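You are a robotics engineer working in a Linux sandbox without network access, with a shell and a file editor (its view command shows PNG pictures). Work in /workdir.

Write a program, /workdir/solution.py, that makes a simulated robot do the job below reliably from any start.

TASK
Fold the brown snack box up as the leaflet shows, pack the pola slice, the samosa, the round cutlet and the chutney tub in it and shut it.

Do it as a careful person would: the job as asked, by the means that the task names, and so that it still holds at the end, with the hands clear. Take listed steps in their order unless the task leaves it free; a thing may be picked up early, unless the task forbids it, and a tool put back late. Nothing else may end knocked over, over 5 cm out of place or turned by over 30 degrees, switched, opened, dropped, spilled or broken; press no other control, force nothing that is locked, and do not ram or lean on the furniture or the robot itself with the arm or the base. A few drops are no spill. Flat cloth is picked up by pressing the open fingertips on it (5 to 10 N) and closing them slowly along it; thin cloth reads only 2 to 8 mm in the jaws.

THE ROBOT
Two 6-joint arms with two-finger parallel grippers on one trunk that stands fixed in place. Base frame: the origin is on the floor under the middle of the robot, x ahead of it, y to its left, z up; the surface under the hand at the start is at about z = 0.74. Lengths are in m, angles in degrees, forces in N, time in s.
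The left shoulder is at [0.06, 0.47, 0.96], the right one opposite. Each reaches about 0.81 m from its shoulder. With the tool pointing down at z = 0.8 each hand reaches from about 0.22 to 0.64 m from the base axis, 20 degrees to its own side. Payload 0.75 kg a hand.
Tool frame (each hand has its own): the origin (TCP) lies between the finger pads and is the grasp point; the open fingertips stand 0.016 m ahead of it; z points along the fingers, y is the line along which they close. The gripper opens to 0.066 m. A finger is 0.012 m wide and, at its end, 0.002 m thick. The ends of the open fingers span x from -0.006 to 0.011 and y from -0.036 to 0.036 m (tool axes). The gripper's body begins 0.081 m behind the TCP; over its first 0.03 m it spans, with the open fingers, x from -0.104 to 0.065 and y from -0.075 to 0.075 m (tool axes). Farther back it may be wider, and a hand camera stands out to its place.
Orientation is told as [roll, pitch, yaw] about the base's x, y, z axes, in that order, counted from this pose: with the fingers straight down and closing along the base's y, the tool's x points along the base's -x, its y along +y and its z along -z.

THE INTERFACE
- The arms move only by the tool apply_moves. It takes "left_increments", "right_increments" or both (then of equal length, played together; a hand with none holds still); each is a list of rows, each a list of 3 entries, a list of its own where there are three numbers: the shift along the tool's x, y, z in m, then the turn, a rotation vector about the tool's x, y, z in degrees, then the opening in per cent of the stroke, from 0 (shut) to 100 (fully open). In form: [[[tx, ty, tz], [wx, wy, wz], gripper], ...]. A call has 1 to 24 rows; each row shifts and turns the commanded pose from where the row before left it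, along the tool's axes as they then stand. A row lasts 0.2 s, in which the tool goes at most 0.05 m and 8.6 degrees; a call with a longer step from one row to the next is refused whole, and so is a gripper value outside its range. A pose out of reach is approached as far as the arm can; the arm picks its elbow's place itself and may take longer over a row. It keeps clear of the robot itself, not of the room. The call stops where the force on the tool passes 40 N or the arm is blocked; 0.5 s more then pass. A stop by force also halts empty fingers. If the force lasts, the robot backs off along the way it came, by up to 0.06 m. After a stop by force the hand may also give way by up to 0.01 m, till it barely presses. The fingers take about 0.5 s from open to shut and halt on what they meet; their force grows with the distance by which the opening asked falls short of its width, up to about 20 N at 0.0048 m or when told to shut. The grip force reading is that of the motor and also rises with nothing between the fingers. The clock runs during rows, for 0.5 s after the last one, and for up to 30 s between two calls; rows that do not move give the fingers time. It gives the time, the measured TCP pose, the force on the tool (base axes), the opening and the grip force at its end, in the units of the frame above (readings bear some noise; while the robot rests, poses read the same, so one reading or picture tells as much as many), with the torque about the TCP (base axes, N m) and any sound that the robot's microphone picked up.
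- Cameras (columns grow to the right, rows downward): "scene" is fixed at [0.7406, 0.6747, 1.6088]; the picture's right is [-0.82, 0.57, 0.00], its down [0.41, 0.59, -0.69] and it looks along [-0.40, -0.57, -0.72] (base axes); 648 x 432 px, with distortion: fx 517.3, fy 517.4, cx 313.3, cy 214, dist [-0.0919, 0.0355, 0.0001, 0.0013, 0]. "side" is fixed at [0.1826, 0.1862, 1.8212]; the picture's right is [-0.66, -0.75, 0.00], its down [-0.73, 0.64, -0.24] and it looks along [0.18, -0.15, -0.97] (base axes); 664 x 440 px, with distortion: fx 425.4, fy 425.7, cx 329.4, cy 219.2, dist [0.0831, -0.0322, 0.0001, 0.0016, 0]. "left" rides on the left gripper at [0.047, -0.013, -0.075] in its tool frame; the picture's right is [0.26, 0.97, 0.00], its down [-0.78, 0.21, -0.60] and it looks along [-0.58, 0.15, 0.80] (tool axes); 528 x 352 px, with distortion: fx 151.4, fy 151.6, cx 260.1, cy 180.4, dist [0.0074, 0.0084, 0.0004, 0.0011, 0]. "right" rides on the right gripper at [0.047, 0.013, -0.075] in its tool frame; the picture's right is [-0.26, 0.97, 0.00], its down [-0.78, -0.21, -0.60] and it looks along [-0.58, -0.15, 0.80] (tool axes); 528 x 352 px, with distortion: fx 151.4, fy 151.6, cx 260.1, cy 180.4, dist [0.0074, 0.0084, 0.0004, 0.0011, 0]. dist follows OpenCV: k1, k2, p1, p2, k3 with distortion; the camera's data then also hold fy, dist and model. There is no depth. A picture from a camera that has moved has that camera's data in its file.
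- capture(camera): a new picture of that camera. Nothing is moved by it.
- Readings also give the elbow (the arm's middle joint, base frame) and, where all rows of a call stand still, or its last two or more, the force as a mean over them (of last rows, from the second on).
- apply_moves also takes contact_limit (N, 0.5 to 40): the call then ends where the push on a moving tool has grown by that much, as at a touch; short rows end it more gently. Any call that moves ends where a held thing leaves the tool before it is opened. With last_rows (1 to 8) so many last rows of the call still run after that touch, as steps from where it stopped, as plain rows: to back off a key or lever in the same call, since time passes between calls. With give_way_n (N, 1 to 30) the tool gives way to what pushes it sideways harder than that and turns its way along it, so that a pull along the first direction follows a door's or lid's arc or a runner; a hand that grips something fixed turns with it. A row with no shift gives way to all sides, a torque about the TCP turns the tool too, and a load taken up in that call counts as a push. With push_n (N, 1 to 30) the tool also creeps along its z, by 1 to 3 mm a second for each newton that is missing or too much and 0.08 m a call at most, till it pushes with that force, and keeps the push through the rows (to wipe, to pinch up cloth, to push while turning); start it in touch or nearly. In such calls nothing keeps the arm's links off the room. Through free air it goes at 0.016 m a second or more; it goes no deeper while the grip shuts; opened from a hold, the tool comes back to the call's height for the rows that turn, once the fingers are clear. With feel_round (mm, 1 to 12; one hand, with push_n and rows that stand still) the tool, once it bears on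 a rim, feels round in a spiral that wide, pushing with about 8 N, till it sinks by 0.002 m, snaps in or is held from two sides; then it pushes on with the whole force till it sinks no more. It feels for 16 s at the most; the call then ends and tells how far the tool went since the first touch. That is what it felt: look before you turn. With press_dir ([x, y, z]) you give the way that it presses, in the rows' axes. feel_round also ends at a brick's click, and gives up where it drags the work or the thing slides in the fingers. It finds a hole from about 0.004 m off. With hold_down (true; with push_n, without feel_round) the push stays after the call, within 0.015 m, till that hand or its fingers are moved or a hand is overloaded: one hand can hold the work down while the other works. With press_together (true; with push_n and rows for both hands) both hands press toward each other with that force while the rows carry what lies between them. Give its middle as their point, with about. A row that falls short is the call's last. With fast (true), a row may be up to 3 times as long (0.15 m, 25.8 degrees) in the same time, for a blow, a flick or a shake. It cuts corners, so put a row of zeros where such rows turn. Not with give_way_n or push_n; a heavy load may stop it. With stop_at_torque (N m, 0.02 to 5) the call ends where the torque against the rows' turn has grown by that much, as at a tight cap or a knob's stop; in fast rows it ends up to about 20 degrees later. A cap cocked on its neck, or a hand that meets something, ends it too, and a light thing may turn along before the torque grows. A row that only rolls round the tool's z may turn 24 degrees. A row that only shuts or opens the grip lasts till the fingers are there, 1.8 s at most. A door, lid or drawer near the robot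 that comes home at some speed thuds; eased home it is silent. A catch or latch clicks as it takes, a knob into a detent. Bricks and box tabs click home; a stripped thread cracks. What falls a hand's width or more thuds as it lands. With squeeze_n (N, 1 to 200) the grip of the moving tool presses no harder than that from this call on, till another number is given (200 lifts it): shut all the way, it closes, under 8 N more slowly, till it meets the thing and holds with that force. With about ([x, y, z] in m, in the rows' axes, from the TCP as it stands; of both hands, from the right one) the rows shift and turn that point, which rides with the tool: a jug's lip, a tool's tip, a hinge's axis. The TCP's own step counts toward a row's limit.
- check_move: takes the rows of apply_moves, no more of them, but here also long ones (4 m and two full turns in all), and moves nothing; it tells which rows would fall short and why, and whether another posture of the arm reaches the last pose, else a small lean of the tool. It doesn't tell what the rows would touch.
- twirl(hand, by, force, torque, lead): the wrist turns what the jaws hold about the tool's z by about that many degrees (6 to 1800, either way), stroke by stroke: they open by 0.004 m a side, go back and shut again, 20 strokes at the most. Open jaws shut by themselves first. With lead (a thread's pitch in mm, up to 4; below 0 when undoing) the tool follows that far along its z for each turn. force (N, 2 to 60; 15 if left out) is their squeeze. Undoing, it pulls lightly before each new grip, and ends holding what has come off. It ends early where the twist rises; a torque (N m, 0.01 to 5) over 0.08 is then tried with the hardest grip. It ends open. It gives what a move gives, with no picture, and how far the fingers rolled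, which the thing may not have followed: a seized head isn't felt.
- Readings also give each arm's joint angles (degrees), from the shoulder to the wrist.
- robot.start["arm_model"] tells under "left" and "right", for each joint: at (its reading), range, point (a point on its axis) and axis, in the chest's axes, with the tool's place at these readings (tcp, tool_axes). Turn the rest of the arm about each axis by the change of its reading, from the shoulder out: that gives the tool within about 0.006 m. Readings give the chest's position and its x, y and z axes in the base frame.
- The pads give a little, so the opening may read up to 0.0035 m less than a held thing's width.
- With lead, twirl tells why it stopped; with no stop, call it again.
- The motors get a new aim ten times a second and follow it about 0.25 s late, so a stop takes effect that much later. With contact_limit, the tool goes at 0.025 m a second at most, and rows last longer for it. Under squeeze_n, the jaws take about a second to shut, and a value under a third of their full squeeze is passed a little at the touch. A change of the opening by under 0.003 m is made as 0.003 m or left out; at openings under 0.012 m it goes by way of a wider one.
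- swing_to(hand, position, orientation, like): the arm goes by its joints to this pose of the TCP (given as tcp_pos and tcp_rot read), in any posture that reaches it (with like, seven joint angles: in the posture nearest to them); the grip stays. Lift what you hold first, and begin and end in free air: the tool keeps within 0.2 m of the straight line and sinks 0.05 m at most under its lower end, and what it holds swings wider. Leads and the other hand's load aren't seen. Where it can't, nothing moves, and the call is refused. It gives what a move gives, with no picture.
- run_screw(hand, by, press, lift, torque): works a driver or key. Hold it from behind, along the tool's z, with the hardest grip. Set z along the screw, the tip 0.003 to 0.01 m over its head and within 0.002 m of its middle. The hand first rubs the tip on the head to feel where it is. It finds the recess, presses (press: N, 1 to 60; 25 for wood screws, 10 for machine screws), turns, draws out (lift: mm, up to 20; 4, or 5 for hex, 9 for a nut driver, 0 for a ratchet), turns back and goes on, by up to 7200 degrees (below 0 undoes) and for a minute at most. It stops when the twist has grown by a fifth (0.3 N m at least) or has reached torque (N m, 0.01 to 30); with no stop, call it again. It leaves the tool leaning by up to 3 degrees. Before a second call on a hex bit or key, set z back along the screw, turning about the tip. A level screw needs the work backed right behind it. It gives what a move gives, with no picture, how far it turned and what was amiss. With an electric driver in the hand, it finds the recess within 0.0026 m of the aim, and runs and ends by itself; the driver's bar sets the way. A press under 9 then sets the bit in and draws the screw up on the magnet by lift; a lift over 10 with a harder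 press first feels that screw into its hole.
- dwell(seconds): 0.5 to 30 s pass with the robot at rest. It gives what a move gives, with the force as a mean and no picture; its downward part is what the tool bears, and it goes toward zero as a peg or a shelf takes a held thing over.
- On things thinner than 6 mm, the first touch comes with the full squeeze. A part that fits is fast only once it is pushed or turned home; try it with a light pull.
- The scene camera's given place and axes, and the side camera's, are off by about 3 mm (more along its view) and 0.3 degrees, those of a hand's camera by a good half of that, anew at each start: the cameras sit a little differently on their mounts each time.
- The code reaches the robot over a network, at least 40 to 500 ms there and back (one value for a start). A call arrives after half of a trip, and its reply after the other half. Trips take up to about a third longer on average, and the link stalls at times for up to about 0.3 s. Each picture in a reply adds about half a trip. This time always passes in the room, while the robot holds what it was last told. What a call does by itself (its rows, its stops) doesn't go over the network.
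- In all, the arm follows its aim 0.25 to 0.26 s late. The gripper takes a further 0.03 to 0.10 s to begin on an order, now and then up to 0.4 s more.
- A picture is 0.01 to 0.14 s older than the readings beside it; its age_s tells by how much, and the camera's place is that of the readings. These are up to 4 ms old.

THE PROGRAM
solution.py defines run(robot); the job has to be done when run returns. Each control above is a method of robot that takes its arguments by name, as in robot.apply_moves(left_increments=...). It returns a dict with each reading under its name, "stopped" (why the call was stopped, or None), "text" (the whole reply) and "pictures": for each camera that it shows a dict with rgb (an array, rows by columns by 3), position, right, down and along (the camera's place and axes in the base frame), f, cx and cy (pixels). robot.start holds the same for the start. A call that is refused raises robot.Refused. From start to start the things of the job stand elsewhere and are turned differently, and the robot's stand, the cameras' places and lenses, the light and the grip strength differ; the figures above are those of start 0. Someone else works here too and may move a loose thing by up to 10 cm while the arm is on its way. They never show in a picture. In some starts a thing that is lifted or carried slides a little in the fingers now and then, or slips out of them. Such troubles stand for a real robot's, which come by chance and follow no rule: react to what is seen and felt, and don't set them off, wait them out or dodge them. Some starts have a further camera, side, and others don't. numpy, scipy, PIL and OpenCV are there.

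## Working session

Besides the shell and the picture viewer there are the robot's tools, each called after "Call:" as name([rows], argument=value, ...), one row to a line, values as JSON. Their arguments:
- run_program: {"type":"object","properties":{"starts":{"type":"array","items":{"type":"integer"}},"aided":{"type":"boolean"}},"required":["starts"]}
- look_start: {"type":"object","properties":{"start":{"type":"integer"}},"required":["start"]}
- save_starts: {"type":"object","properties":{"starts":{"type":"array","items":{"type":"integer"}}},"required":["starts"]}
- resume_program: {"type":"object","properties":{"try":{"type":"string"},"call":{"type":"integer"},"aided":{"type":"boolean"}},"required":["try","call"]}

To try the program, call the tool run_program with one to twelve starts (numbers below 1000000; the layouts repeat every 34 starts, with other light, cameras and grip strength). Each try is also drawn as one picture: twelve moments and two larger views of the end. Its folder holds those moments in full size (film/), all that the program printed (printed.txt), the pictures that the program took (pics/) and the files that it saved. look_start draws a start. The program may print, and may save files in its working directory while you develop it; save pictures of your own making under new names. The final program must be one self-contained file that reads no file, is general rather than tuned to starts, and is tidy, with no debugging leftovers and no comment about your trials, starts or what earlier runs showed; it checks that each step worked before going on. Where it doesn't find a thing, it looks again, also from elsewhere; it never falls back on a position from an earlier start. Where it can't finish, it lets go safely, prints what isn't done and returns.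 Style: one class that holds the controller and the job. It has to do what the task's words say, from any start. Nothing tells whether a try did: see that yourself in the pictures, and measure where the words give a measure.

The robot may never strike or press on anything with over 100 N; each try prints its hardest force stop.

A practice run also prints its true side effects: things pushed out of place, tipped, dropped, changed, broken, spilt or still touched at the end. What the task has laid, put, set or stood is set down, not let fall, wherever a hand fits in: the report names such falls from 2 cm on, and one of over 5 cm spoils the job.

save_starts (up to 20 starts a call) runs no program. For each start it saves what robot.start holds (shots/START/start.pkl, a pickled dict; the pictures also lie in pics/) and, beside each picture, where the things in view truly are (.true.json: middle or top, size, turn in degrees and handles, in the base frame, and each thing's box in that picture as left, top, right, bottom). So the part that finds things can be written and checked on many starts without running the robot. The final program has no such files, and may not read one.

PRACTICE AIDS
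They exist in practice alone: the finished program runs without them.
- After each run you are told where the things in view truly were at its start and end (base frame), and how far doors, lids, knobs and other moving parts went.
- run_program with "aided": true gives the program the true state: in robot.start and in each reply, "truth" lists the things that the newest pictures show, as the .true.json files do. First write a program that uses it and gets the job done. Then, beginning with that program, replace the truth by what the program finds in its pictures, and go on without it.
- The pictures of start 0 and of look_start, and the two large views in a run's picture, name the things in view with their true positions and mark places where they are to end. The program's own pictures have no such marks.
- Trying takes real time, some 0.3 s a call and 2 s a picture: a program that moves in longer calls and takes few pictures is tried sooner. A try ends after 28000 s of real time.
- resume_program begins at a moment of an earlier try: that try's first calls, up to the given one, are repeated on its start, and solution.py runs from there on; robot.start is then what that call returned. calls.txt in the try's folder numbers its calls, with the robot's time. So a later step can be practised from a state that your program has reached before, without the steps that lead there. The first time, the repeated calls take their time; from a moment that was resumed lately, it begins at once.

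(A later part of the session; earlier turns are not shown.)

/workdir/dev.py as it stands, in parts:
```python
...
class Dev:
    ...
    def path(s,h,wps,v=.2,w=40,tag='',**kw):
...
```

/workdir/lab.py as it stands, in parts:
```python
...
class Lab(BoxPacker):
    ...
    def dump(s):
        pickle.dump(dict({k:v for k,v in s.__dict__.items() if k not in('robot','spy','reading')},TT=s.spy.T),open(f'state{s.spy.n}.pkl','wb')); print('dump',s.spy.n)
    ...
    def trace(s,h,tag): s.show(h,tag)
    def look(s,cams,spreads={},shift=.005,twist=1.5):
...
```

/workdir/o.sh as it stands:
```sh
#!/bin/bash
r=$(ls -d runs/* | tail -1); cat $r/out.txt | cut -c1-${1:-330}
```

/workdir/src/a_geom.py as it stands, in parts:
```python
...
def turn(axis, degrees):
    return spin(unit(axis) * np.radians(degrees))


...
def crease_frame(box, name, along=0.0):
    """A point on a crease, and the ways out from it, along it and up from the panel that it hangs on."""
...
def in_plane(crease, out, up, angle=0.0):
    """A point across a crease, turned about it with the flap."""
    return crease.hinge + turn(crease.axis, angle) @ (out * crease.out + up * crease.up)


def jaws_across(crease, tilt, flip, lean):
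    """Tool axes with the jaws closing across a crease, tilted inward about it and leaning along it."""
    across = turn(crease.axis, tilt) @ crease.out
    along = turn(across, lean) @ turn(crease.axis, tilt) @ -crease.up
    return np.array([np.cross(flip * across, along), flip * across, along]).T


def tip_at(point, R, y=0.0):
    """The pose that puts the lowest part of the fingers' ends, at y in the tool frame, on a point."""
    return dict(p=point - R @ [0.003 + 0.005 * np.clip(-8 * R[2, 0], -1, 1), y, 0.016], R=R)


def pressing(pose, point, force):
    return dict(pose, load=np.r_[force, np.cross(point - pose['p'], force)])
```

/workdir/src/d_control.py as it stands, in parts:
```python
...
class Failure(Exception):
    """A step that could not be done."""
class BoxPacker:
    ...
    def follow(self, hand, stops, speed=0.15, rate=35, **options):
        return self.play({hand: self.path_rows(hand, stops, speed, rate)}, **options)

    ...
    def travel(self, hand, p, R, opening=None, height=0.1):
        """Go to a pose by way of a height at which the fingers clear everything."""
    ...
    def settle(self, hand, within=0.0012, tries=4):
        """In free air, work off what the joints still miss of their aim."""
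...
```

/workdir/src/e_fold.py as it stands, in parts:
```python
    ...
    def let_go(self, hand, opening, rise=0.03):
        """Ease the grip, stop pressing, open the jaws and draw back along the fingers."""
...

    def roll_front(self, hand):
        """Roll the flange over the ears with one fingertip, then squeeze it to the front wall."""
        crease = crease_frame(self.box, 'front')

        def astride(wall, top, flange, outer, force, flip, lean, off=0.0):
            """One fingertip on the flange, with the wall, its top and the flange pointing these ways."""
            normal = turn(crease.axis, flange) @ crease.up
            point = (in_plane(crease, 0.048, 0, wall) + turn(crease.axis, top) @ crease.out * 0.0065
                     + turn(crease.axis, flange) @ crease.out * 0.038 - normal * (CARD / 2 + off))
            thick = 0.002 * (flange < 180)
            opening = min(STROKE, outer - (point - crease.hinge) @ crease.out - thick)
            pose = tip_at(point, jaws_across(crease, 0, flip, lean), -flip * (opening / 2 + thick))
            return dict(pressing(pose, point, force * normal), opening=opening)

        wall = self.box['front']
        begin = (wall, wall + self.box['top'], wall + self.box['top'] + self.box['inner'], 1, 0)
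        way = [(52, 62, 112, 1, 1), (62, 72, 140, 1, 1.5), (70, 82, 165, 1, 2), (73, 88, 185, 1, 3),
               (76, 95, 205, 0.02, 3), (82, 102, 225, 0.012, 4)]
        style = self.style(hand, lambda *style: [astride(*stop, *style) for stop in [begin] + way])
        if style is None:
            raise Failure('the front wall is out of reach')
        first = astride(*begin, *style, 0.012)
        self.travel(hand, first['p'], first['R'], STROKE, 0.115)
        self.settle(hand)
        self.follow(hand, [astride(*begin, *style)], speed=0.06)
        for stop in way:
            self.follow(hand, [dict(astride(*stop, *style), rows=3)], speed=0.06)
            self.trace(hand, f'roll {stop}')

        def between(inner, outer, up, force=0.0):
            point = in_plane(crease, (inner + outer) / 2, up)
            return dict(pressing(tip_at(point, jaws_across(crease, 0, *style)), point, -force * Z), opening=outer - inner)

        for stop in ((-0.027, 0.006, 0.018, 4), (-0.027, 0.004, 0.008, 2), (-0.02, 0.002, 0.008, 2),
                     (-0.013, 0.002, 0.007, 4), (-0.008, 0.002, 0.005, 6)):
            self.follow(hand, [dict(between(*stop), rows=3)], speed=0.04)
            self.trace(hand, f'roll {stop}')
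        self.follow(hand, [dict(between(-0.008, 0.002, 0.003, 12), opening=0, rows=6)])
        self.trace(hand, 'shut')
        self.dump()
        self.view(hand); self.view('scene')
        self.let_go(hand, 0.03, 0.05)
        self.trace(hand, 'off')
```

```bash
cd /workdir; python3 - <<'E'
s=open('src/e_fold.py').read()
i=s.index("    def roll_front")
s=s[:i]+'''    def roll_front(self, hand):
        """Roll the flange over the ears with one fingertip while the other carries the wall, then squeeze them."""
        crease = crease_frame(self.box, 'front')

        def astride(wall, top, flange, force, flip, lean, off=0.0):
            """One fingertip on the flange, with the wall, its top and the flange pointing these ways."""
            normal = turn(crease.axis, flange) @ crease.up
            point = (in_plane(crease, 0.048, 0, wall) + turn(crease.axis, top) @ crease.out * 0.0065
                     + turn(crease.axis, flange) @ crease.out * 0.037 - normal * (CARD / 2 + off))
            span = in_plane(crease, 0.04, -CARD / 2, wall) - point
            tilt = np.clip(np.degrees(np.arctan2(span @ crease.up, span @ crease.out)), -40, 0)
            opening = 0.045 if wall < 55 else span @ turn(crease.axis, tilt) @ crease.out
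            pose = tip_at(point, jaws_across(crease, tilt, flip, lean), -flip * opening / 2)
            return dict(pressing(pose, point, force * normal), opening=opening)

        def between(inner, outer, up, force, flip, lean):
            point = in_plane(crease, (inner + outer) / 2, up)
            return dict(pressing(tip_at(point, jaws_across(crease, 0, flip, lean)), point, -force * Z),
                        opening=outer - inner)

        begin = np.cumsum([self.box[name] for name in ('front', 'top', 'inner')]).tolist() + [0]
        way = [(46, 99, 128, 1), (58, 115, 151, 1.5), (68, 126, 162, 1), (76, 135, 172, 1), (80, 150, 195, 2),
               (85, 170, 220, 3)]
        down = [(-0.028, 0.005, 0.018, 3), (-0.028, 0.004, 0.010, 1), (-0.02, 0.003, 0.010, 1), (-0.014, 0.002, 0.010, 2),
                (-0.011, 0.002, 0.009, 4), (-0.008, 0.002, 0.007, 6)]
        style = self.style(hand, lambda *style: [astride(*stop, *style) for stop in [begin] + way]
                           + [between(*down[-1], *style)])
        if style is None:
            raise Failure('the front wall is out of reach')
        first = astride(*begin, *style, 0.015)
        self.travel(hand, first['p'], first['R'], first['opening'], 0.115)
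        self.settle(hand)
        self.follow(hand, [astride(*begin, *style)], speed=0.06)
        for stop in way:
            self.follow(hand, [dict(astride(*stop, *style), rows=3)], speed=0.06)
            self.trace(hand, f'roll {stop}')
        for stop in down:
            self.follow(hand, [dict(between(*stop, *style), rows=3)], speed=0.04)
            self.trace(hand, f'roll {stop}')
        self.follow(hand, [dict(between(-0.008, 0.002, 0.005, 12, *style), opening=0, rows=6)])
        self.trace(hand, 'shut')
        self.dump()
        self.let_go(hand, 0.03, 0.06)
        self.trace(hand, 'off')
'''
open('src/e_fold.py','w').write(s)
E
cat > solution.py <<'E'
import sys; sys.path.insert(0,'/workdir')
from ex import *
def run(robot):
    s=Lab(robot,'035_start3',324)
    s.roll_front('right'); s.look(['right']); s.dump()
E
```

```text
(no output)
```

Call:
resume_program(try="035_start3", call=324, aided=true)

```text
start 3: the program ran to its end; ended at 685 s after 21 calls; force stops 1, the hardest at 40 N; side effects: snack box is still touched; picture: runs/036_start3/film.png
truly, at the start (base frame, m): brown snack box middle [0.351, 0.113, 0.741], turned 0.0 degrees; pola slice middle [0.344, -0.199, 0.761], turned 71.0 degrees; brown snack box inside top [0.351, 0.115, 0.743], turned 0.0 degrees; samosa middle [0.422, -0.225, 0.759], turned 71.0 degrees; round cutlet middle [0.502, -0.253, 0.759], turned -109.0 degrees; chutney tub middle [0.58, -0.28, 0.761], turned 71.0 degrees; brown snack box front wall middle [0.35, -0.012, 0.741], turned to -0.0 degrees (shut 90.0, open 0.0); brown snack box wall top middle [0.35, -0.04, 0.741], turned to -0.0 degrees (shut 90.0, open 0.0); brown snack box left side middle [0.23, 0.114, 0.741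], turned to 0.0 degrees (shut 90.0, open 0.0); brown snack box right side middle [0.471, 0.113, 0.741], turned to 0.0 degrees (shut 90.0, open 0.0); brown snack box inner wall middle [0.35, -0.067, 0.741], turned to 0.0 degrees (shut 90.0, open 0.0); brown snack box left front ear middle [0.23, -0.013, 0.741], turned to -0.0 degrees (shut 90.0, open 0.0); brown snack box right front ear middle [0.471, -0.015, 0.741], turned to -0.0 degrees (shut 90.0, open 0.0); brown snack box back wall middle [0.351, 0.239, 0.741], turned to -0.0 degrees (shut 90.0, open 0.0); small white board middle [0.462, -0.239, 0.745], turned 71.0 degrees; brown snack box left back ear middle [0.231, 0.239, 0.741], turned to 0.0 degrees (shut 90.0, open 0.0)
truly, at the end (base frame, m): brown snack box middle [0.379, 0.119, 0.741], turned 1.0 degrees; pola slice middle [0.344, -0.199, 0.761], turned 71.0 degrees; brown snack box inside top [0.379, 0.12, 0.743], turned 1.0 degrees; samosa middle [0.422, -0.225, 0.759], turned 71.0 degrees; round cutlet middle [0.502, -0.253, 0.759], turned -109.0 degrees; chutney tub middle [0.58, -0.28, 0.761], turned 71.0 degrees; brown snack box inner wall middle [0.38, 0.007, 0.801], turned to 42.8 degrees (shut 90.0, open 0.0); brown snack box back wall middle [0.377, 0.244, 0.741], turned to 0.0 degrees (shut 90.0, open 0.0); brown snack box left back ear middle [0.306, 0.223, 0.767], turned to 75.3 degrees (shut 90.0, open 0.0); brown snack box right back ear middle [0.451, 0.224, 0.769], turned to 76.3 degrees (shut 90.0, open 0.0); brown snack box wall top middle [0.38, -0.012, 0.783], turned to 45.5 degrees (shut 90.0, open 0.0); brown snack box left side middle [0.281, 0.117, 0.766], turned to 86.8 degrees (shut 90.0, open 0.0); brown snack box right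 side middle [0.479, 0.12, 0.765], turned to 82.2 degrees (shut 90.0, open 0.0); brown snack box front wall middle [0.38, 0.002, 0.761], turned to 52.0 degrees (shut 90.0, open 0.0); brown snack box left front ear middle [0.311, 0.017, 0.767], turned to 84.8 degrees (shut 90.0, open 0.0); brown snack box right front ear middle [0.451, 0.017, 0.769], turned to 81.3 degrees (shut 90.0, open 0.0)
truly, parts that move: brown snack box front wall turns from 90 (shut) to 0 (open) degrees: -0 at the start, -0 to 91.6 on the way, 52 at the end; brown snack box wall top turns from 90 (shut) to 0 (open) degrees: -0 at the start, -0 to 89.2 on the way, 45.5 at the end; brown snack box left side turns from 90 (shut) to 0 (open) degrees: 0 at the start, 0 to 90.4 on the way, 86.8 at the end; brown snack box right side turns from 90 (shut) to 0 (open) degrees: 0 at the start, 0 to 92.2 on the way, 82.2 at the end; brown snack box inner wall turns from 90 (shut) to 0 (open) degrees: 0 at the start, 0 to 92.1 on the way, 42.8 at the end; brown snack box left front ear turns from 90 (shut) to 0 (open) degrees: -0 at the start, -0 to 121.3 on the way, 84.8 at the end; brown snack box right front ear turns from 90 (shut) to 0 (open) degrees: -0 at the start, -0 to 126.8 on the way, 81.3 at the end; brown snack box back wall turns from 90 (shut) to 0 (open) degrees: -0 at the start, -0 to 0.2 on the way, 0 at the end
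```

```bash
cd /workdir; ./o.sh 200 | sed 's/ nbe=.*//'
```

```text
329 roll (46, 99, 128, 1) r 8,-143,69 e 2,-2,-2 F -3,-4,1 o 44.9 0 T[0.377, 0.117] 0 front=43.9 top=49.6 inner=35.4 ns=78.6 fs=77.8 nfe=75.8 ffe=77.0
330 roll (58, 115, 151, 1.5) r 7,-125,64 e 2,-4,-2 F -2,-5,2 o 45.0 0 T[0.377, 0.117] 0 front=51.7 top=56.3 inner=42.5 ns=78.4 fs=77.4 nfe=78.5 ffe=77.7
331 roll (68, 126, 162, 1) r 8,-114,64 e 3,-4,-1 F -3,-6,2 o 45.4 1 T[0.377, 0.117] 0 front=62.0 top=55.6 inner=43.4 ns=78.4 fs=77.2 nfe=85.2 ffe=87.8
332 roll (76, 135, 172, 1) r 9,-104,65 e 4,-4,0 F -4,-6,3 o 45.2 0 T[0.377, 0.117] 0 front=71.8 top=54.8 inner=43.5 ns=78.9 fs=78.1 nfe=97.8 ffe=101.0
333 roll (80, 150, 195, 2) r 9,-89,67 e 4,1,8 F -4,-5,8 o 42.4 1 T[0.377, 0.117] 0 front=83.5 top=53.9 inner=46.5 ns=84.2 fs=84.2 nfe=112.2 ffe=116.8
334 roll (85, 170, 220, 3) r 10,-83,64 e 5,5,19 F -6,-8,17 o 38.2 6 T[0.377, 0.117] 0 front=91.6 top=52.2 inner=48.7 ns=89.2 fs=90.4 nfe=121.3 ffe=126.8
335 roll (-0.028, 0.005, 0.018, 3) r 10,-84,63 e 4,6,27 F -5,-8,23 o 37.3 12 T[0.377, 0.117] 0 front=91.6 top=48.0 inner=54.7 ns=89.6 fs=91.0 nfe=120.5 ffe=126.2
336 roll (-0.028, 0.004, 0.01, 1) r 10,-84,63 e 5,6,34 F -10,-14,27 o 37.2 13 T[0.377, 0.117] 0 front=91.6 top=48.1 inner=55.1 ns=89.9 fs=91.5 nfe=120.4 ffe=126.2
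337 roll (-0.02, 0.003, 0.01, 1) r 10,-86,63 e 5,7,34 F -4,-5,20 o 31.9 29 T[0.377, 0.117] 0 front=91.5 top=31.2 inner=76.6 ns=90.1 fs=92.1 nfe=117.1 ffe=122.8
338 roll (-0.014, 0.002, 0.01, 2) r 10,-87,63 e 5,8,34 F -6,-6,22 o 29.8 32 T[0.377, 0.117] 0 front=91.5 top=25.5 inner=83.7 ns=90.3 fs=92.2 nfe=115.7 ffe=121.1
339 roll (-0.011, 0.002, 0.009, 4) r 11,-88,63 e 5,9,35 F -3,-5,23 o 28.6 33 T[0.377, 0.117] 0 front=91.4 top=21.2 inner=88.8 ns=90.3 fs=92.2 nfe=114.6 ffe=119.7
340 roll (-0.008, 0.002, 0.007, 6) r 10,-88,63 e 5,10,37 F -3,-3,26 o 27.6 33 T[0.378, 0.117] 0 front=91.4 top=18.6 inner=92.1 ns=90.4 fs=92.2 nfe=113.8 ffe=118.5
   !! 341 apply_moves stopped in row 6 (right hand): the force on the tool passed its limit at 40 N (the readings are from after the stop); the commanded pose is now the measured one []
341 shut r 10,-90,61 e 0,0,0 F -2,-3,-1 o 29.4 1 T[0.378, 0.117] 0 front=89.3 top=51.2 inner=64.8 ns=88.5 fs=84.5 nfe=89.5 ffe=92.7
dump 341
344 off r 2,-88,135 e 0,0,0 F 1,1,1 o 31.2 0 T[0.379, 0.119] 1 front=52.0 top=45.5 inner=42.8 ns=86.8 fs=82.2 nfe=84.8 ffe=81.3
345 fit42 72 0.68 d [1.5 3. ] 0.4 front=53/52 top=44/46 inner=42/43 ns=87/87 nfe=85/85
dump 345
```

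```bash
cd /workdir; ls; wc -l src/*.py lab.py ex.py solution.py; cat solution.py
```

```text
D.pkl
__pycache__
dev.py
ex.py
geo.py
lab.py
lp.sh
mont.py
o.sh
pics
runs
shots
solution.py
src
start0
t1.py
t10.py
t2.py
t3.py
t4.py
t5.py
t6.py
t7.py
t8.py
t9.py
tab.py
v
vis.py
  189 src/a_geom.py
  242 src/b_vision.py
   90 src/c_arm.py
  191 src/d_control.py
  298 src/e_fold.py
   78 lab.py
  117 ex.py
    5 solution.py
 1210 total
import sys; sys.path.insert(0,'/workdir')
from ex import *
def run(robot):
    s=Lab(robot,'035_start3',324)
    s.roll_front('right'); s.look(['right']); s.dump()
```

```bash
cd /workdir; cat src/a_geom.py src/b_vision.py
```

```text
from types import SimpleNamespace

import cv2
import numpy as np
from scipy.spatial.transform import Rotation

X, Y, Z = np.eye(3)
TABLE = 0.74            # height of the table top
CARD = 0.003            # thickness of the card
STROKE = 0.066          # widest opening of a gripper
DOWN = np.diag([-1.0, 1.0, -1.0])


# ---------------------------------------------------------------- geometry

def unit(v):
    v = np.asarray(v, float)
    return v / np.maximum(np.linalg.norm(v, axis=-1, keepdims=True), 1e-12)


def spin(vector):
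    """Rotation matrix of a rotation vector in radians."""
    return Rotation.from_rotvec(vector).as_matrix()


def turn(axis, degrees):
    return spin(unit(axis) * np.radians(degrees))


def rotvec(matrix):
    return Rotation.from_matrix(matrix).as_rotvec()


def from_rpy(angles):
    return Rotation.from_euler('xyz', angles, degrees=True).as_matrix() @ DOWN


def _panels():
    """The blank's panels: parent, a point of the crease, the way out from it, outline (flat, mm)."""
    def mirrored(half):
        return half + [(-x, y) for x, y in reversed(half)]

    table = {
        'base': (None, (0, 0), (0, 1), mirrored([(96.5, -101.5), (96.5, 101.5)])),
        'front': ('base', (0, -101.5), (0, -1), mirrored([(96.5, -149.5), (96.5, -101.5)])),
        'top': ('front', (0, -149.5), (0, -1), mirrored([(93.5, -156), (93.5, -149.5)])),
        'inner': ('top', (0, -156), (0, -1), mirrored([(90.5, -202.5), (93.5, -156)])),
        'back': ('base', (0, 101.5), (0, 1), mirrored([(96.5, 101.5), (96.5, 149.5)])),
        'lid': ('back', (0, 149.5), (0, 1), mirrored([(92, 149.5), (92, 343.5)])),
        'tuck': ('lid', (0, 343.5), (0, 1), mirrored([(85.5, 343.5), (75.5, 383.5)])),
    }
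    for s, tag in ((-1, 'near'), (1, 'far')):
        for name, parent, crease, out, outline in (
                ('side', 'base', (96.5, 0), (1, 0), [(96.5, -98.5), (144, -98.5), (144, 98.5), (96.5, 98.5)]),
                ('front ear', tag + ' side', (120, -98.5), (0, -1),
                 [(99.5, -157.5), (133, -157.5), (142, -137), (142, -98.5), (99.5, -98.5)]),
                ('back ear', tag + ' side', (120, 98.5), (0, 1),
                 [(99.5, 98.5), (142, 98.5), (142, 135), (132, 154.5), (99.5, 154.5)]),
                ('wing', 'lid', (92, 250), (1, 0),
                 [(92, 156.5), (101, 159.5), (110, 167), (121, 181), (131.5, 200), (131.5, 320.5), (92, 336.5)])):
            points = [(s * x, y) for x, y in outline][::s]
            table[f'{tag} {name}'] = (parent, (s * crease[0], crease[1]), (s * out[0], out[1]), points)

    def lift(points):
        points = np.array(points, float)
        return np.concatenate([points, np.zeros(points.shape[:-1] + (1,))], -1)

    return {name: dict(parent=parent, crease=lift(crease) / 1000, out=lift(out), axis=np.cross(lift(out), Z),
                       outline=lift(outline) / 1000)
            for name, (parent, crease, out, outline) in table.items()}


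PANELS = _panels()
NAMES = list(PANELS)
CREASES = NAMES[1:]
BOX_SIZE = 6 + len(CREASES)


def _chain(name):
    return [] if name == 'base' else _chain(PANELS[name]['parent']) + [name]


MOVED_BY = np.array([[crease in _chain(name) for crease in CREASES] for name in NAMES])


def panel_frames(box):
    """Rotation and shift that take each panel from the flat blank to its place in the base frame."""
    frames = {'base': (box['R'], box['p'])}
    for name in CREASES:
        panel = PANELS[name]
        R, t = frames[panel['parent']]
        fold = turn(panel['axis'], box[name])
        frames[name] = (R @ fold, t + R @ (panel['crease'] - fold @ panel['crease']))
    return frames


def flat_box(x, y, yaw):
    return dict({name: 0.0 for name in CREASES}, p=np.array([x, y, TABLE + CARD / 2]), R=turn(Z, yaw))


def moved_box(box, change):
    moved = dict(box, p=box['p'] + change[:3], R=spin(change[3:6]) @ box['R'])
    moved.update({name: box[name] + np.degrees(angle) for name, angle in zip(CREASES, change[6:])})
    return moved


def yaw_of(R):
    return np.degrees(np.arctan2(R[1, 0], R[0, 0]))


def _rim_samples(step=0.006):
    """Points along all panel edges and slots: panel, place, outward normal, panel joined there (or -1)."""
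    rows = []

    def along(index, a, b, joined):
        length = np.linalg.norm(b - a)
        count = max(1, int(length / step))
        for t in (np.arange(count) + 0.5) / count:
            point = a + t * (b - a)
            normal = np.cross(unit(b - a), Z)
            rows.append((index, point, normal, joined(point + 0.001 * normal)))

    def neighbour(point):
        for index, name in enumerate(NAMES):
            if cv2.pointPolygonTest(PANELS[name]['outline'][:, :2].astype('f') * 1000,
                                    tuple(point[:2] * 1000), False) > 0:
                return index
        return -1

    for index, name in enumerate(NAMES):
        outline = PANELS[name]['outline']
        for a, b in zip(outline, np.roll(outline, -1, 0)):
            along(index, a, b, neighbour)
    for s in (-1, 1):
        slot = np.array([[-18, -2.2, 0], [-18, 2.2, 0], [18, 2.2, 0], [18, -2.2, 0]]) / 1000 + [s * 0.053, -0.095, 0]
        for a, b in zip(slot, np.roll(slot, -1, 0)):
            along(0, a, b, lambda point: -2)
    index, point, normal, joined = (np.array(column) for column in zip(*rows))
    tab = (index == NAMES.index('inner')) & (normal[:, 1] < -0.9) & (abs(abs(point[:, 0]) - 0.0525) < 0.017)
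    point[tab, 1] -= 0.003
    return index, point, normal, joined


RIM_PANEL, RIM_POINT, RIM_NORMAL, RIM_JOINED = _rim_samples()

FINGER = np.array([(x, y, z) for xs, ys, z in (((-2, 8), (0, 2), 16), ((-15, 25), (5, 26), -40),
                                               ((-17, 31), (6, 29), -55), ((-10, 24), (7, 29), -66))
                   for x in xs for y in ys]) / 1000


def finger_points(side, opening):
    """Corners of one finger in the tool frame."""
    return (FINGER + [0, opening / 2, 0]) * [1, side, 1]


HAND = np.array([(x, y, z) for z in (-0.081, -0.111)
                 for x, y in ((-0.104, -0.03), (-0.104, 0.03), (0.065, -0.04), (0.065, 0.04),
                              (-0.02, -0.075), (-0.02, 0.075), (0.03, -0.075), (0.03, 0.075))])


def crease_frame(box, name, along=0.0):
    """A point on a crease, and the ways out from it, along it and up from the panel that it hangs on."""
    panel = PANELS[name]
    R, t = panel_frames(box)[panel['parent']]
    return SimpleNamespace(hinge=t + R @ (panel['crease'] + along * panel['axis']), out=R @ panel['out'],
                           axis=R @ panel['axis'], up=R[:, 2],
                           length=((PANELS['inner' if name == 'top' else name]['outline'] - panel['crease'])
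                                   @ panel['out']).max())


def in_plane(crease, out, up, angle=0.0):
    """A point across a crease, turned about it with the flap."""
    return crease.hinge + turn(crease.axis, angle) @ (out * crease.out + up * crease.up)


def jaws_across(crease, tilt, flip, lean):
    """Tool axes with the jaws closing across a crease, tilted inward about it and leaning along it."""
    across = turn(crease.axis, tilt) @ crease.out
    along = turn(across, lean) @ turn(crease.axis, tilt) @ -crease.up
    return np.array([np.cross(flip * across, along), flip * across, along]).T


def tip_at(point, R, y=0.0):
    """The pose that puts the lowest part of the fingers' ends, at y in the tool frame, on a point."""
    return dict(p=point - R @ [0.003 + 0.005 * np.clip(-8 * R[2, 0], -1, 1), y, 0.016], R=R)


def pressing(pose, point, force):
    return dict(pose, load=np.r_[force, np.cross(point - pose['p'], force)])


# ---------------------------------------------------------------- pictures

def camera_pose(picture):
    u, _, v = np.linalg.svd(np.array([picture['right'], picture['down'], picture['along']], float))
    return np.array(picture['position'], float), u @ v


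def make_view(picture, mount=None, opening=0.0):
    """A picture with its camera and colour measures; mount is a hand camera's pose in the tool frame."""
    position, axes = camera_pose(picture)
    tool = None if mount is None else (position - axes.T @ mount[1] @ mount[0], axes.T @ mount[1])
    smooth = cv2.GaussianBlur(picture['rgb'].astype('f'), (0, 0), 0.7)
    red, green, blue = np.moveaxis(np.log(smooth + 10), -1, 0)
    view = dict(position=position, axes=axes,
                focus=np.array([picture['f'], picture.get('fy', picture['f'])]),
                centre=np.array([picture['cx'], picture['cy']]),
                dist=np.array(picture.get('dist', [0] * 5), float),
                rgb=smooth, tan=2 * green - red - blue, warm=red - blue, light=green,
                hidden=np.zeros(red.shape, 'f'), tool=tool)
    if tool is not None:
        for side in (-1, 1):
            corners = tool[0] + finger_points(side, opening) @ tool[1].T
            between = np.concatenate([corners[:, None] * t + corners * (1 - t) for t in (0, 0.25, 0.5)])
            pixels, _ = project(view, between.reshape(-1, 3))
            cv2.fillConvexPoly(view['hidden'], cv2.convexHull(np.round(pixels).astype(np.int32)), 1)
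        view['hidden'] = cv2.dilate(view['hidden'], np.ones((7, 7)))
    return view


def project(view, points):
    local = (points - view['position']) @ view['axes'].T
    depth = local[..., 2]
    x, y = np.moveaxis(local[..., :2] / np.maximum(depth, 1e-3)[..., None], -1, 0)
    k1, k2, p1, p2, k3 = view['dist']
    r2 = np.minimum(x * x + y * y, 1.3 * np.sum((view['centre'] / view['focus']) ** 2))
    scale = 1 + r2 * (k1 + r2 * (k2 + r2 * k3))
    near = np.clip(np.stack([x, y]), -2.5, 2.5)
    u = x * scale + 2 * p1 * near[0] * near[1] + p2 * (r2 + 2 * near[0] ** 2)
    v = y * scale + p1 * (r2 + 2 * near[1] ** 2) + 2 * p2 * near[0] * near[1]
    return np.stack([u, v], -1) * view['focus'] + view['centre'], depth


def rays(view, pixels):
    camera = np.array([[view['focus'][0], 0, view['centre'][0]], [0, view['focus'][1], view['centre'][1]], [0, 0, 1]])
    flat = cv2.undistortPoints(np.asarray(pixels, float).reshape(-1, 1, 2), camera, view['dist'])[:, 0]
    return unit(np.c_[flat, np.ones(len(flat))] @ view['axes'])


def sample(image, pixels, outside=0.0):
    return cv2.remap(image, pixels[..., 0].astype('f'), pixels[..., 1].astype('f'), cv2.INTER_LINEAR,
                     borderMode=cv2.BORDER_CONSTANT, borderValue=outside)


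def moved_view(view, about, motion):
    """The view with its camera, and the tool that carries it, turned about a point and shifted."""
    R = spin(motion[3:])
    moved = dict(view, position=about + R @ (view['position'] - about) + motion[:3], axes=view['axes'] @ R.T)
    if view['tool'] is not None:
        moved['tool'] = (about + R @ (view['tool'][0] - about) + motion[:3], R @ view['tool'][1])
    return moved


def panel_hits(frames, origin, directions):
    """Distance along each ray to each panel, infinite where it misses."""
    hits = np.full((len(directions), len(NAMES)), np.inf)
    for index, name in enumerate(NAMES):
        R, t = frames[name]
        start, heading = (origin - t) @ R, directions @ R
        reach = -start[2] / np.where(abs(heading[:, 2]) < 1e-6, 1e-6, heading[:, 2])
        point = start[:2] + reach[:, None] * heading[:, :2]
        corner = PANELS[name]['outline'][:, :2]
        edge = np.roll(corner, -1, 0) - corner
        offset = point[:, None] - corner
        inside = (edge[:, 0] * offset[..., 1] - edge[:, 1] * offset[..., 0] >= 0).all(1) & (reach > 0)
        hits[inside, index] = reach[inside]
    return hits


def visible_rims(view, frames):
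    """The card's edges that this camera can see, with their pixels, normals and what lies behind them."""
    R = np.array([frames[name][0] for name in NAMES])[RIM_PANEL]
    t = np.array([frames[name][1] for name in NAMES])[RIM_PANEL]
    middle = np.einsum('nij,nj->ni', R, RIM_POINT) + t
    outward, face = np.einsum('nij,nj->ni', R, RIM_NORMAL), R[:, :, 2]
    tangent = np.cross(face, outward)
    sight = middle - view['position']
    across = unit(np.cross(tangent, sight))
    across *= np.where(np.sum(across * outward, 1) < 0, -1, 1)[:, None]
    lean = np.sum(across * face, 1)
    joined = RIM_JOINED >= 0
    point = middle + CARD / 2 * np.where(joined[:, None], across, np.sign(lean)[:, None] * face)
    pixel, depth = project(view, point)
    step = project(view, point + 1e-4 * tangent)[0] - pixel
    normal = unit(np.c_[step[:, 1], -step[:, 0]])
    normal *= np.sign(np.sum(normal * (project(view, point + 1e-4 * across)[0] - pixel), 1))[:, None]
    height, width = view['tan'].shape
    distance = np.linalg.norm(sight, axis=1)
    seen = (depth > 0.02) & (pixel > 3).all(1) & (pixel < [width - 4, height - 4]).all(1)
    everyone = np.arange(len(point))
    front = panel_hits(frames, view['position'], unit(point - view['position']))
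    front[everyone, RIM_PANEL] = np.inf
    front[everyone[joined], RIM_JOINED[joined]] = np.inf
    seen &= front.min(1) > distance - 0.004
    margin = np.maximum(0.001, distance / view['focus'][0])[:, None]
    behind = panel_hits(frames, view['position'], unit(point + margin * across - view['position']))
    behind[everyone, RIM_PANEL] = np.inf
    bare = ~np.isfinite(behind.min(1))
    over = ~bare & (abs(np.sum(unit(sight) * np.array([frames[n][0][:, 2] for n in NAMES])[behind.argmin(1)], 1))
                    * (behind.min(1) - distance).clip(0, 1) > 0.008)
    other = np.array([frames[name][0][:, 2] for name in NAMES])[np.maximum(RIM_JOINED, 0)]
    facing = np.sum(face * unit(sight), 1)
    skyline = facing * np.sum(other * sight, 1) < 0
    close = distance < 0.0016 * view['focus'][0]
    edge = np.where(joined, skyline & (RIM_JOINED > RIM_PANEL), (RIM_JOINED == -1) | (close & (abs(lean) < 0.7)))
    edge &= seen & (bare | over)
    level = joined & seen & (RIM_JOINED > RIM_PANEL) & (np.sum(face * other, 1) > 0.97) & (facing < -0.25) & close
    point = np.where(level[:, None], middle + CARD / 2 * face, point)
    keep = np.flatnonzero(edge | level)
    pixel = project(view, point[keep])[0]
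    scale = np.sum((project(view, (point + 1e-4 * outward)[keep])[0] - pixel) * normal[keep], 1) / 0.1
    spacing = 0.006 * np.linalg.norm(step, axis=1) / 1e-4
    weight = np.clip(spacing / 4, 0.15, 1.5) * np.where(level, 0.4, np.where(bare, 1, 0.6))
    return dict(index=keep, point=point[keep], pixel=pixel, normal=normal[keep], bare=bare[keep],
                crease=level[keep], scale=abs(scale), weight=weight[keep])


def find_creases(view, rims, reach):
    """Offset of the dark line of each flat crease along its normal in pixels, and how clear it is."""
    step = np.maximum(rims['scale'], 0.7)[:, None]
    offsets = np.arange(-10, 11)
    normal = rims['normal']
    tangent = normal[:, ::-1] * [1, -1] * step
    grid = rims['pixel'][:, None] + (offsets * step)[..., None] * normal[:, None]
    light = sum(sample(view['light'], grid + t * tangent[:, None]) for t in (-3, -1.5, 0, 1.5, 3)) / 5
    light = (light[:, :-2] + light[:, 1:-1] + light[:, 2:]) / 3
    blocked = ((sample(view['hidden'], grid, 1.0) > 0) | (sample(view['warm'], grid) < 0.3)).any(1)
    dip = (light[:, :-8] + light[:, 8:]) / 2 - light[:, 4:-4]
    depth = np.minimum(light[:, :-8], light[:, 8:]) - light[:, 4:-4]
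    best = 1 + np.argmax(dip[:, 1:-1], 1)
    rows = np.arange(len(best))
    a, b, c = (dip[rows, best + i] for i in (-1, 0, 1))
    offset = (best - 5 + np.clip((a - c) / np.minimum(2 * (a - 2 * b + c), -1e-6), -0.7, 0.7)) * step[:, 0]
    return offset, np.clip(depth[rows, best] / 0.015 - 1, 0, 1) * ~blocked * (b < 0.15) * (reach <= 8)


def find_edges(view, rims, reach):
    """Offset of the nearest fitting edge along each rim's normal in pixels, and how clear it is."""
    offsets = np.arange(-reach - 4, reach + 5)
    normal = rims['normal']
    tangent = normal[:, ::-1] * [1, -1]
    grid = rims['pixel'][:, None] + offsets[:, None] * normal[:, None]

    def profile(key, outside=0.0):
        return sum(sample(view[key], grid + t * tangent[:, None], outside) for t in (-1.5, 0, 1.5)) / 3

    def sides(values):
        count = 2 * reach + 1
        return (sum(values[:, i:i + count] for i in (1, 2, 3)) / 3, sum(values[:, i:i + count] for i in (5, 6, 7)) / 3)

    tan, warm, light, rgb = profile('tan'), profile('warm'), profile('light'), profile('rgb')
    (tan_in, tan_out), (warm_in, warm_out), (light_in, light_out) = sides(tan), sides(warm), sides(light)
    hidden_in, hidden_out = sides(profile('hidden', 1.0))
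    free = (hidden_in + hidden_out == 0) & (warm_in > 0.3) & ((warm_out > 0.3) | (light_out > light_in))
    contrast = abs(light[:, 3:-5] - light[:, 5:-3])
    clear = np.where(rims['bare'][:, None], (tan_in - tan_out) / 0.1 * (1 + np.minimum(contrast, 0.3)),
                     np.minimum(contrast / 0.06, 2) * (tan_out > tan_in - 0.08)) * free
    clear = np.minimum(clear, 2.5)
    best = np.argmax(clear * (1 - 0.4 * (offsets[4:-4] / reach) ** 2), 1)
    rows = np.arange(len(best))
    slope = np.linalg.norm(np.log(rgb[:, 2:] + 30) - np.log(rgb[:, :-2] + 30), axis=2)
    peak = best + 2 + np.argmax(slope[rows[:, None], best[:, None] + [2, 3, 4]], 1)
    a, b, c = (slope[rows, peak + i] for i in (-1, 0, 1))
    fine = np.clip((a - c) / np.minimum(2 * (a - 2 * b + c), -1e-6), -0.7, 0.7)
    edges = offsets[peak + 1] + fine, np.clip((clear[rows, best] - 0.5) / 0.5, 0, 1)
    return np.where(rims['crease'], find_creases(view, rims, reach), edges)


def fit_box(box, views, prior, reaches):
    """Fit the box and the cameras to the card's edges in the pictures.

    prior is the covariance of the box's pose, its creases and each camera's pose (m, rad). Returns the
    change of these numbers, their new covariance, and each panel's found and visible length of edge."""
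    play = np.linalg.cholesky(prior + 1e-12 * np.eye(len(prior)))
    pivots = [view['position'] if view['tool'] is None else view['tool'][0] for view in views]
    state, scaled = np.zeros(len(play)), np.zeros(len(play))
    for reach in reaches:
        fitted = moved_box(box, state)
        frames = panel_frames(fitted)
        axes = np.array([frames[name][0] @ PANELS[name]['axis'] for name in CREASES])
        hinges = np.array([frames[name][0] @ PANELS[name]['crease'] + frames[name][1] for name in CREASES])
        rows, offsets, weights, counted, panels = [np.zeros((0, len(play)))], [[]], [[]], [[]], [np.zeros(0, int)]
        for i, view in enumerate(views):
            own = slice(BOX_SIZE + 6 * i, BOX_SIZE + 6 * i + 6)
            view = moved_view(view, pivots[i], state[own])
            rims = visible_rims(view, frames)
            if not len(rims['index']):
                continue
            offset, clear = find_edges(view, rims, reach)
            point, panel = rims['point'], RIM_PANEL[rims['index']]
            pull = np.stack([np.sum((project(view, point + 1e-4 * axis)[0] - rims['pixel']) * rims['normal'], 1)
                             for axis in (X, Y, Z)], 1) / 1e-4
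            row = np.zeros((len(point), len(play)))
            row[:, :3], row[:, 3:6] = pull, np.cross(point - fitted['p'], pull)
            row[:, 6:BOX_SIZE] = np.sum(np.cross(axes, point[:, None] - hinges) * pull[:, None], 2) * MOVED_BY[panel]
            row[:, own] = -np.c_[pull, np.cross(point - pivots[i], pull)]
            noise = np.hypot(0.5, 0.0004 * np.linalg.norm(pull, axis=1))
            rows.append(row / noise[:, None])
            offsets.append(offset / noise)
            weights.append(clear * rims['weight'] / 4)
            spot = rims['pixel'][:, None]
            open_view = (sample(view['hidden'], spot, 1.0) == 0) & (sample(view['warm'], spot) > 0.25)
            counted.append(open_view[:, 0] * rims['weight'] / 4)
            panels.append(panel)
        rows, offsets, weights, counted, panels = map(np.concatenate, (rows, offsets, weights, counted, panels))
        rows, change = rows @ play, np.zeros(len(play))
        for width in np.geomspace(max(2.0, 1.2 * reach), max(1.5, 0.4 * reach), 5):
            trust = weights / (1 + ((offsets - rows @ change) / width) ** 2) ** 2
            normal = (rows.T * trust) @ rows + np.eye(len(play))
            change = np.linalg.solve(normal, (rows.T * trust) @ offsets - scaled)
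        scaled += change
        state = play @ scaled
    found = np.minimum(weights, counted) * (abs(offsets - rows @ change) < 2.5)
    support = {name: (4 * found[panels == i].sum(), 4 * counted[panels == i].sum()) for i, name in enumerate(NAMES)}
    return state, play @ np.linalg.solve(normal, play.T), support




def fold_score(views, box, name):
    """How well the edges of the panels that a crease moves lie on edges in the pictures."""
    frames, score = panel_frames(box), 0.0
    for view in views:
        rims = visible_rims(view, frames)
        own = MOVED_BY[RIM_PANEL[rims['index']], CREASES.index(name)] & ~rims['crease']
        if own.any():
            rims = {key: value[own] for key, value in rims.items()}
            offset, clear = find_edges(view, rims, 4)
            shown = sample(view['hidden'], rims['pixel'][:, None], 1.0)[:, 0] == 0
            score += np.sum(rims['weight'] * (clear / (1 + (offset / 2.5) ** 2) - 0.25 * shown))
    return score
```

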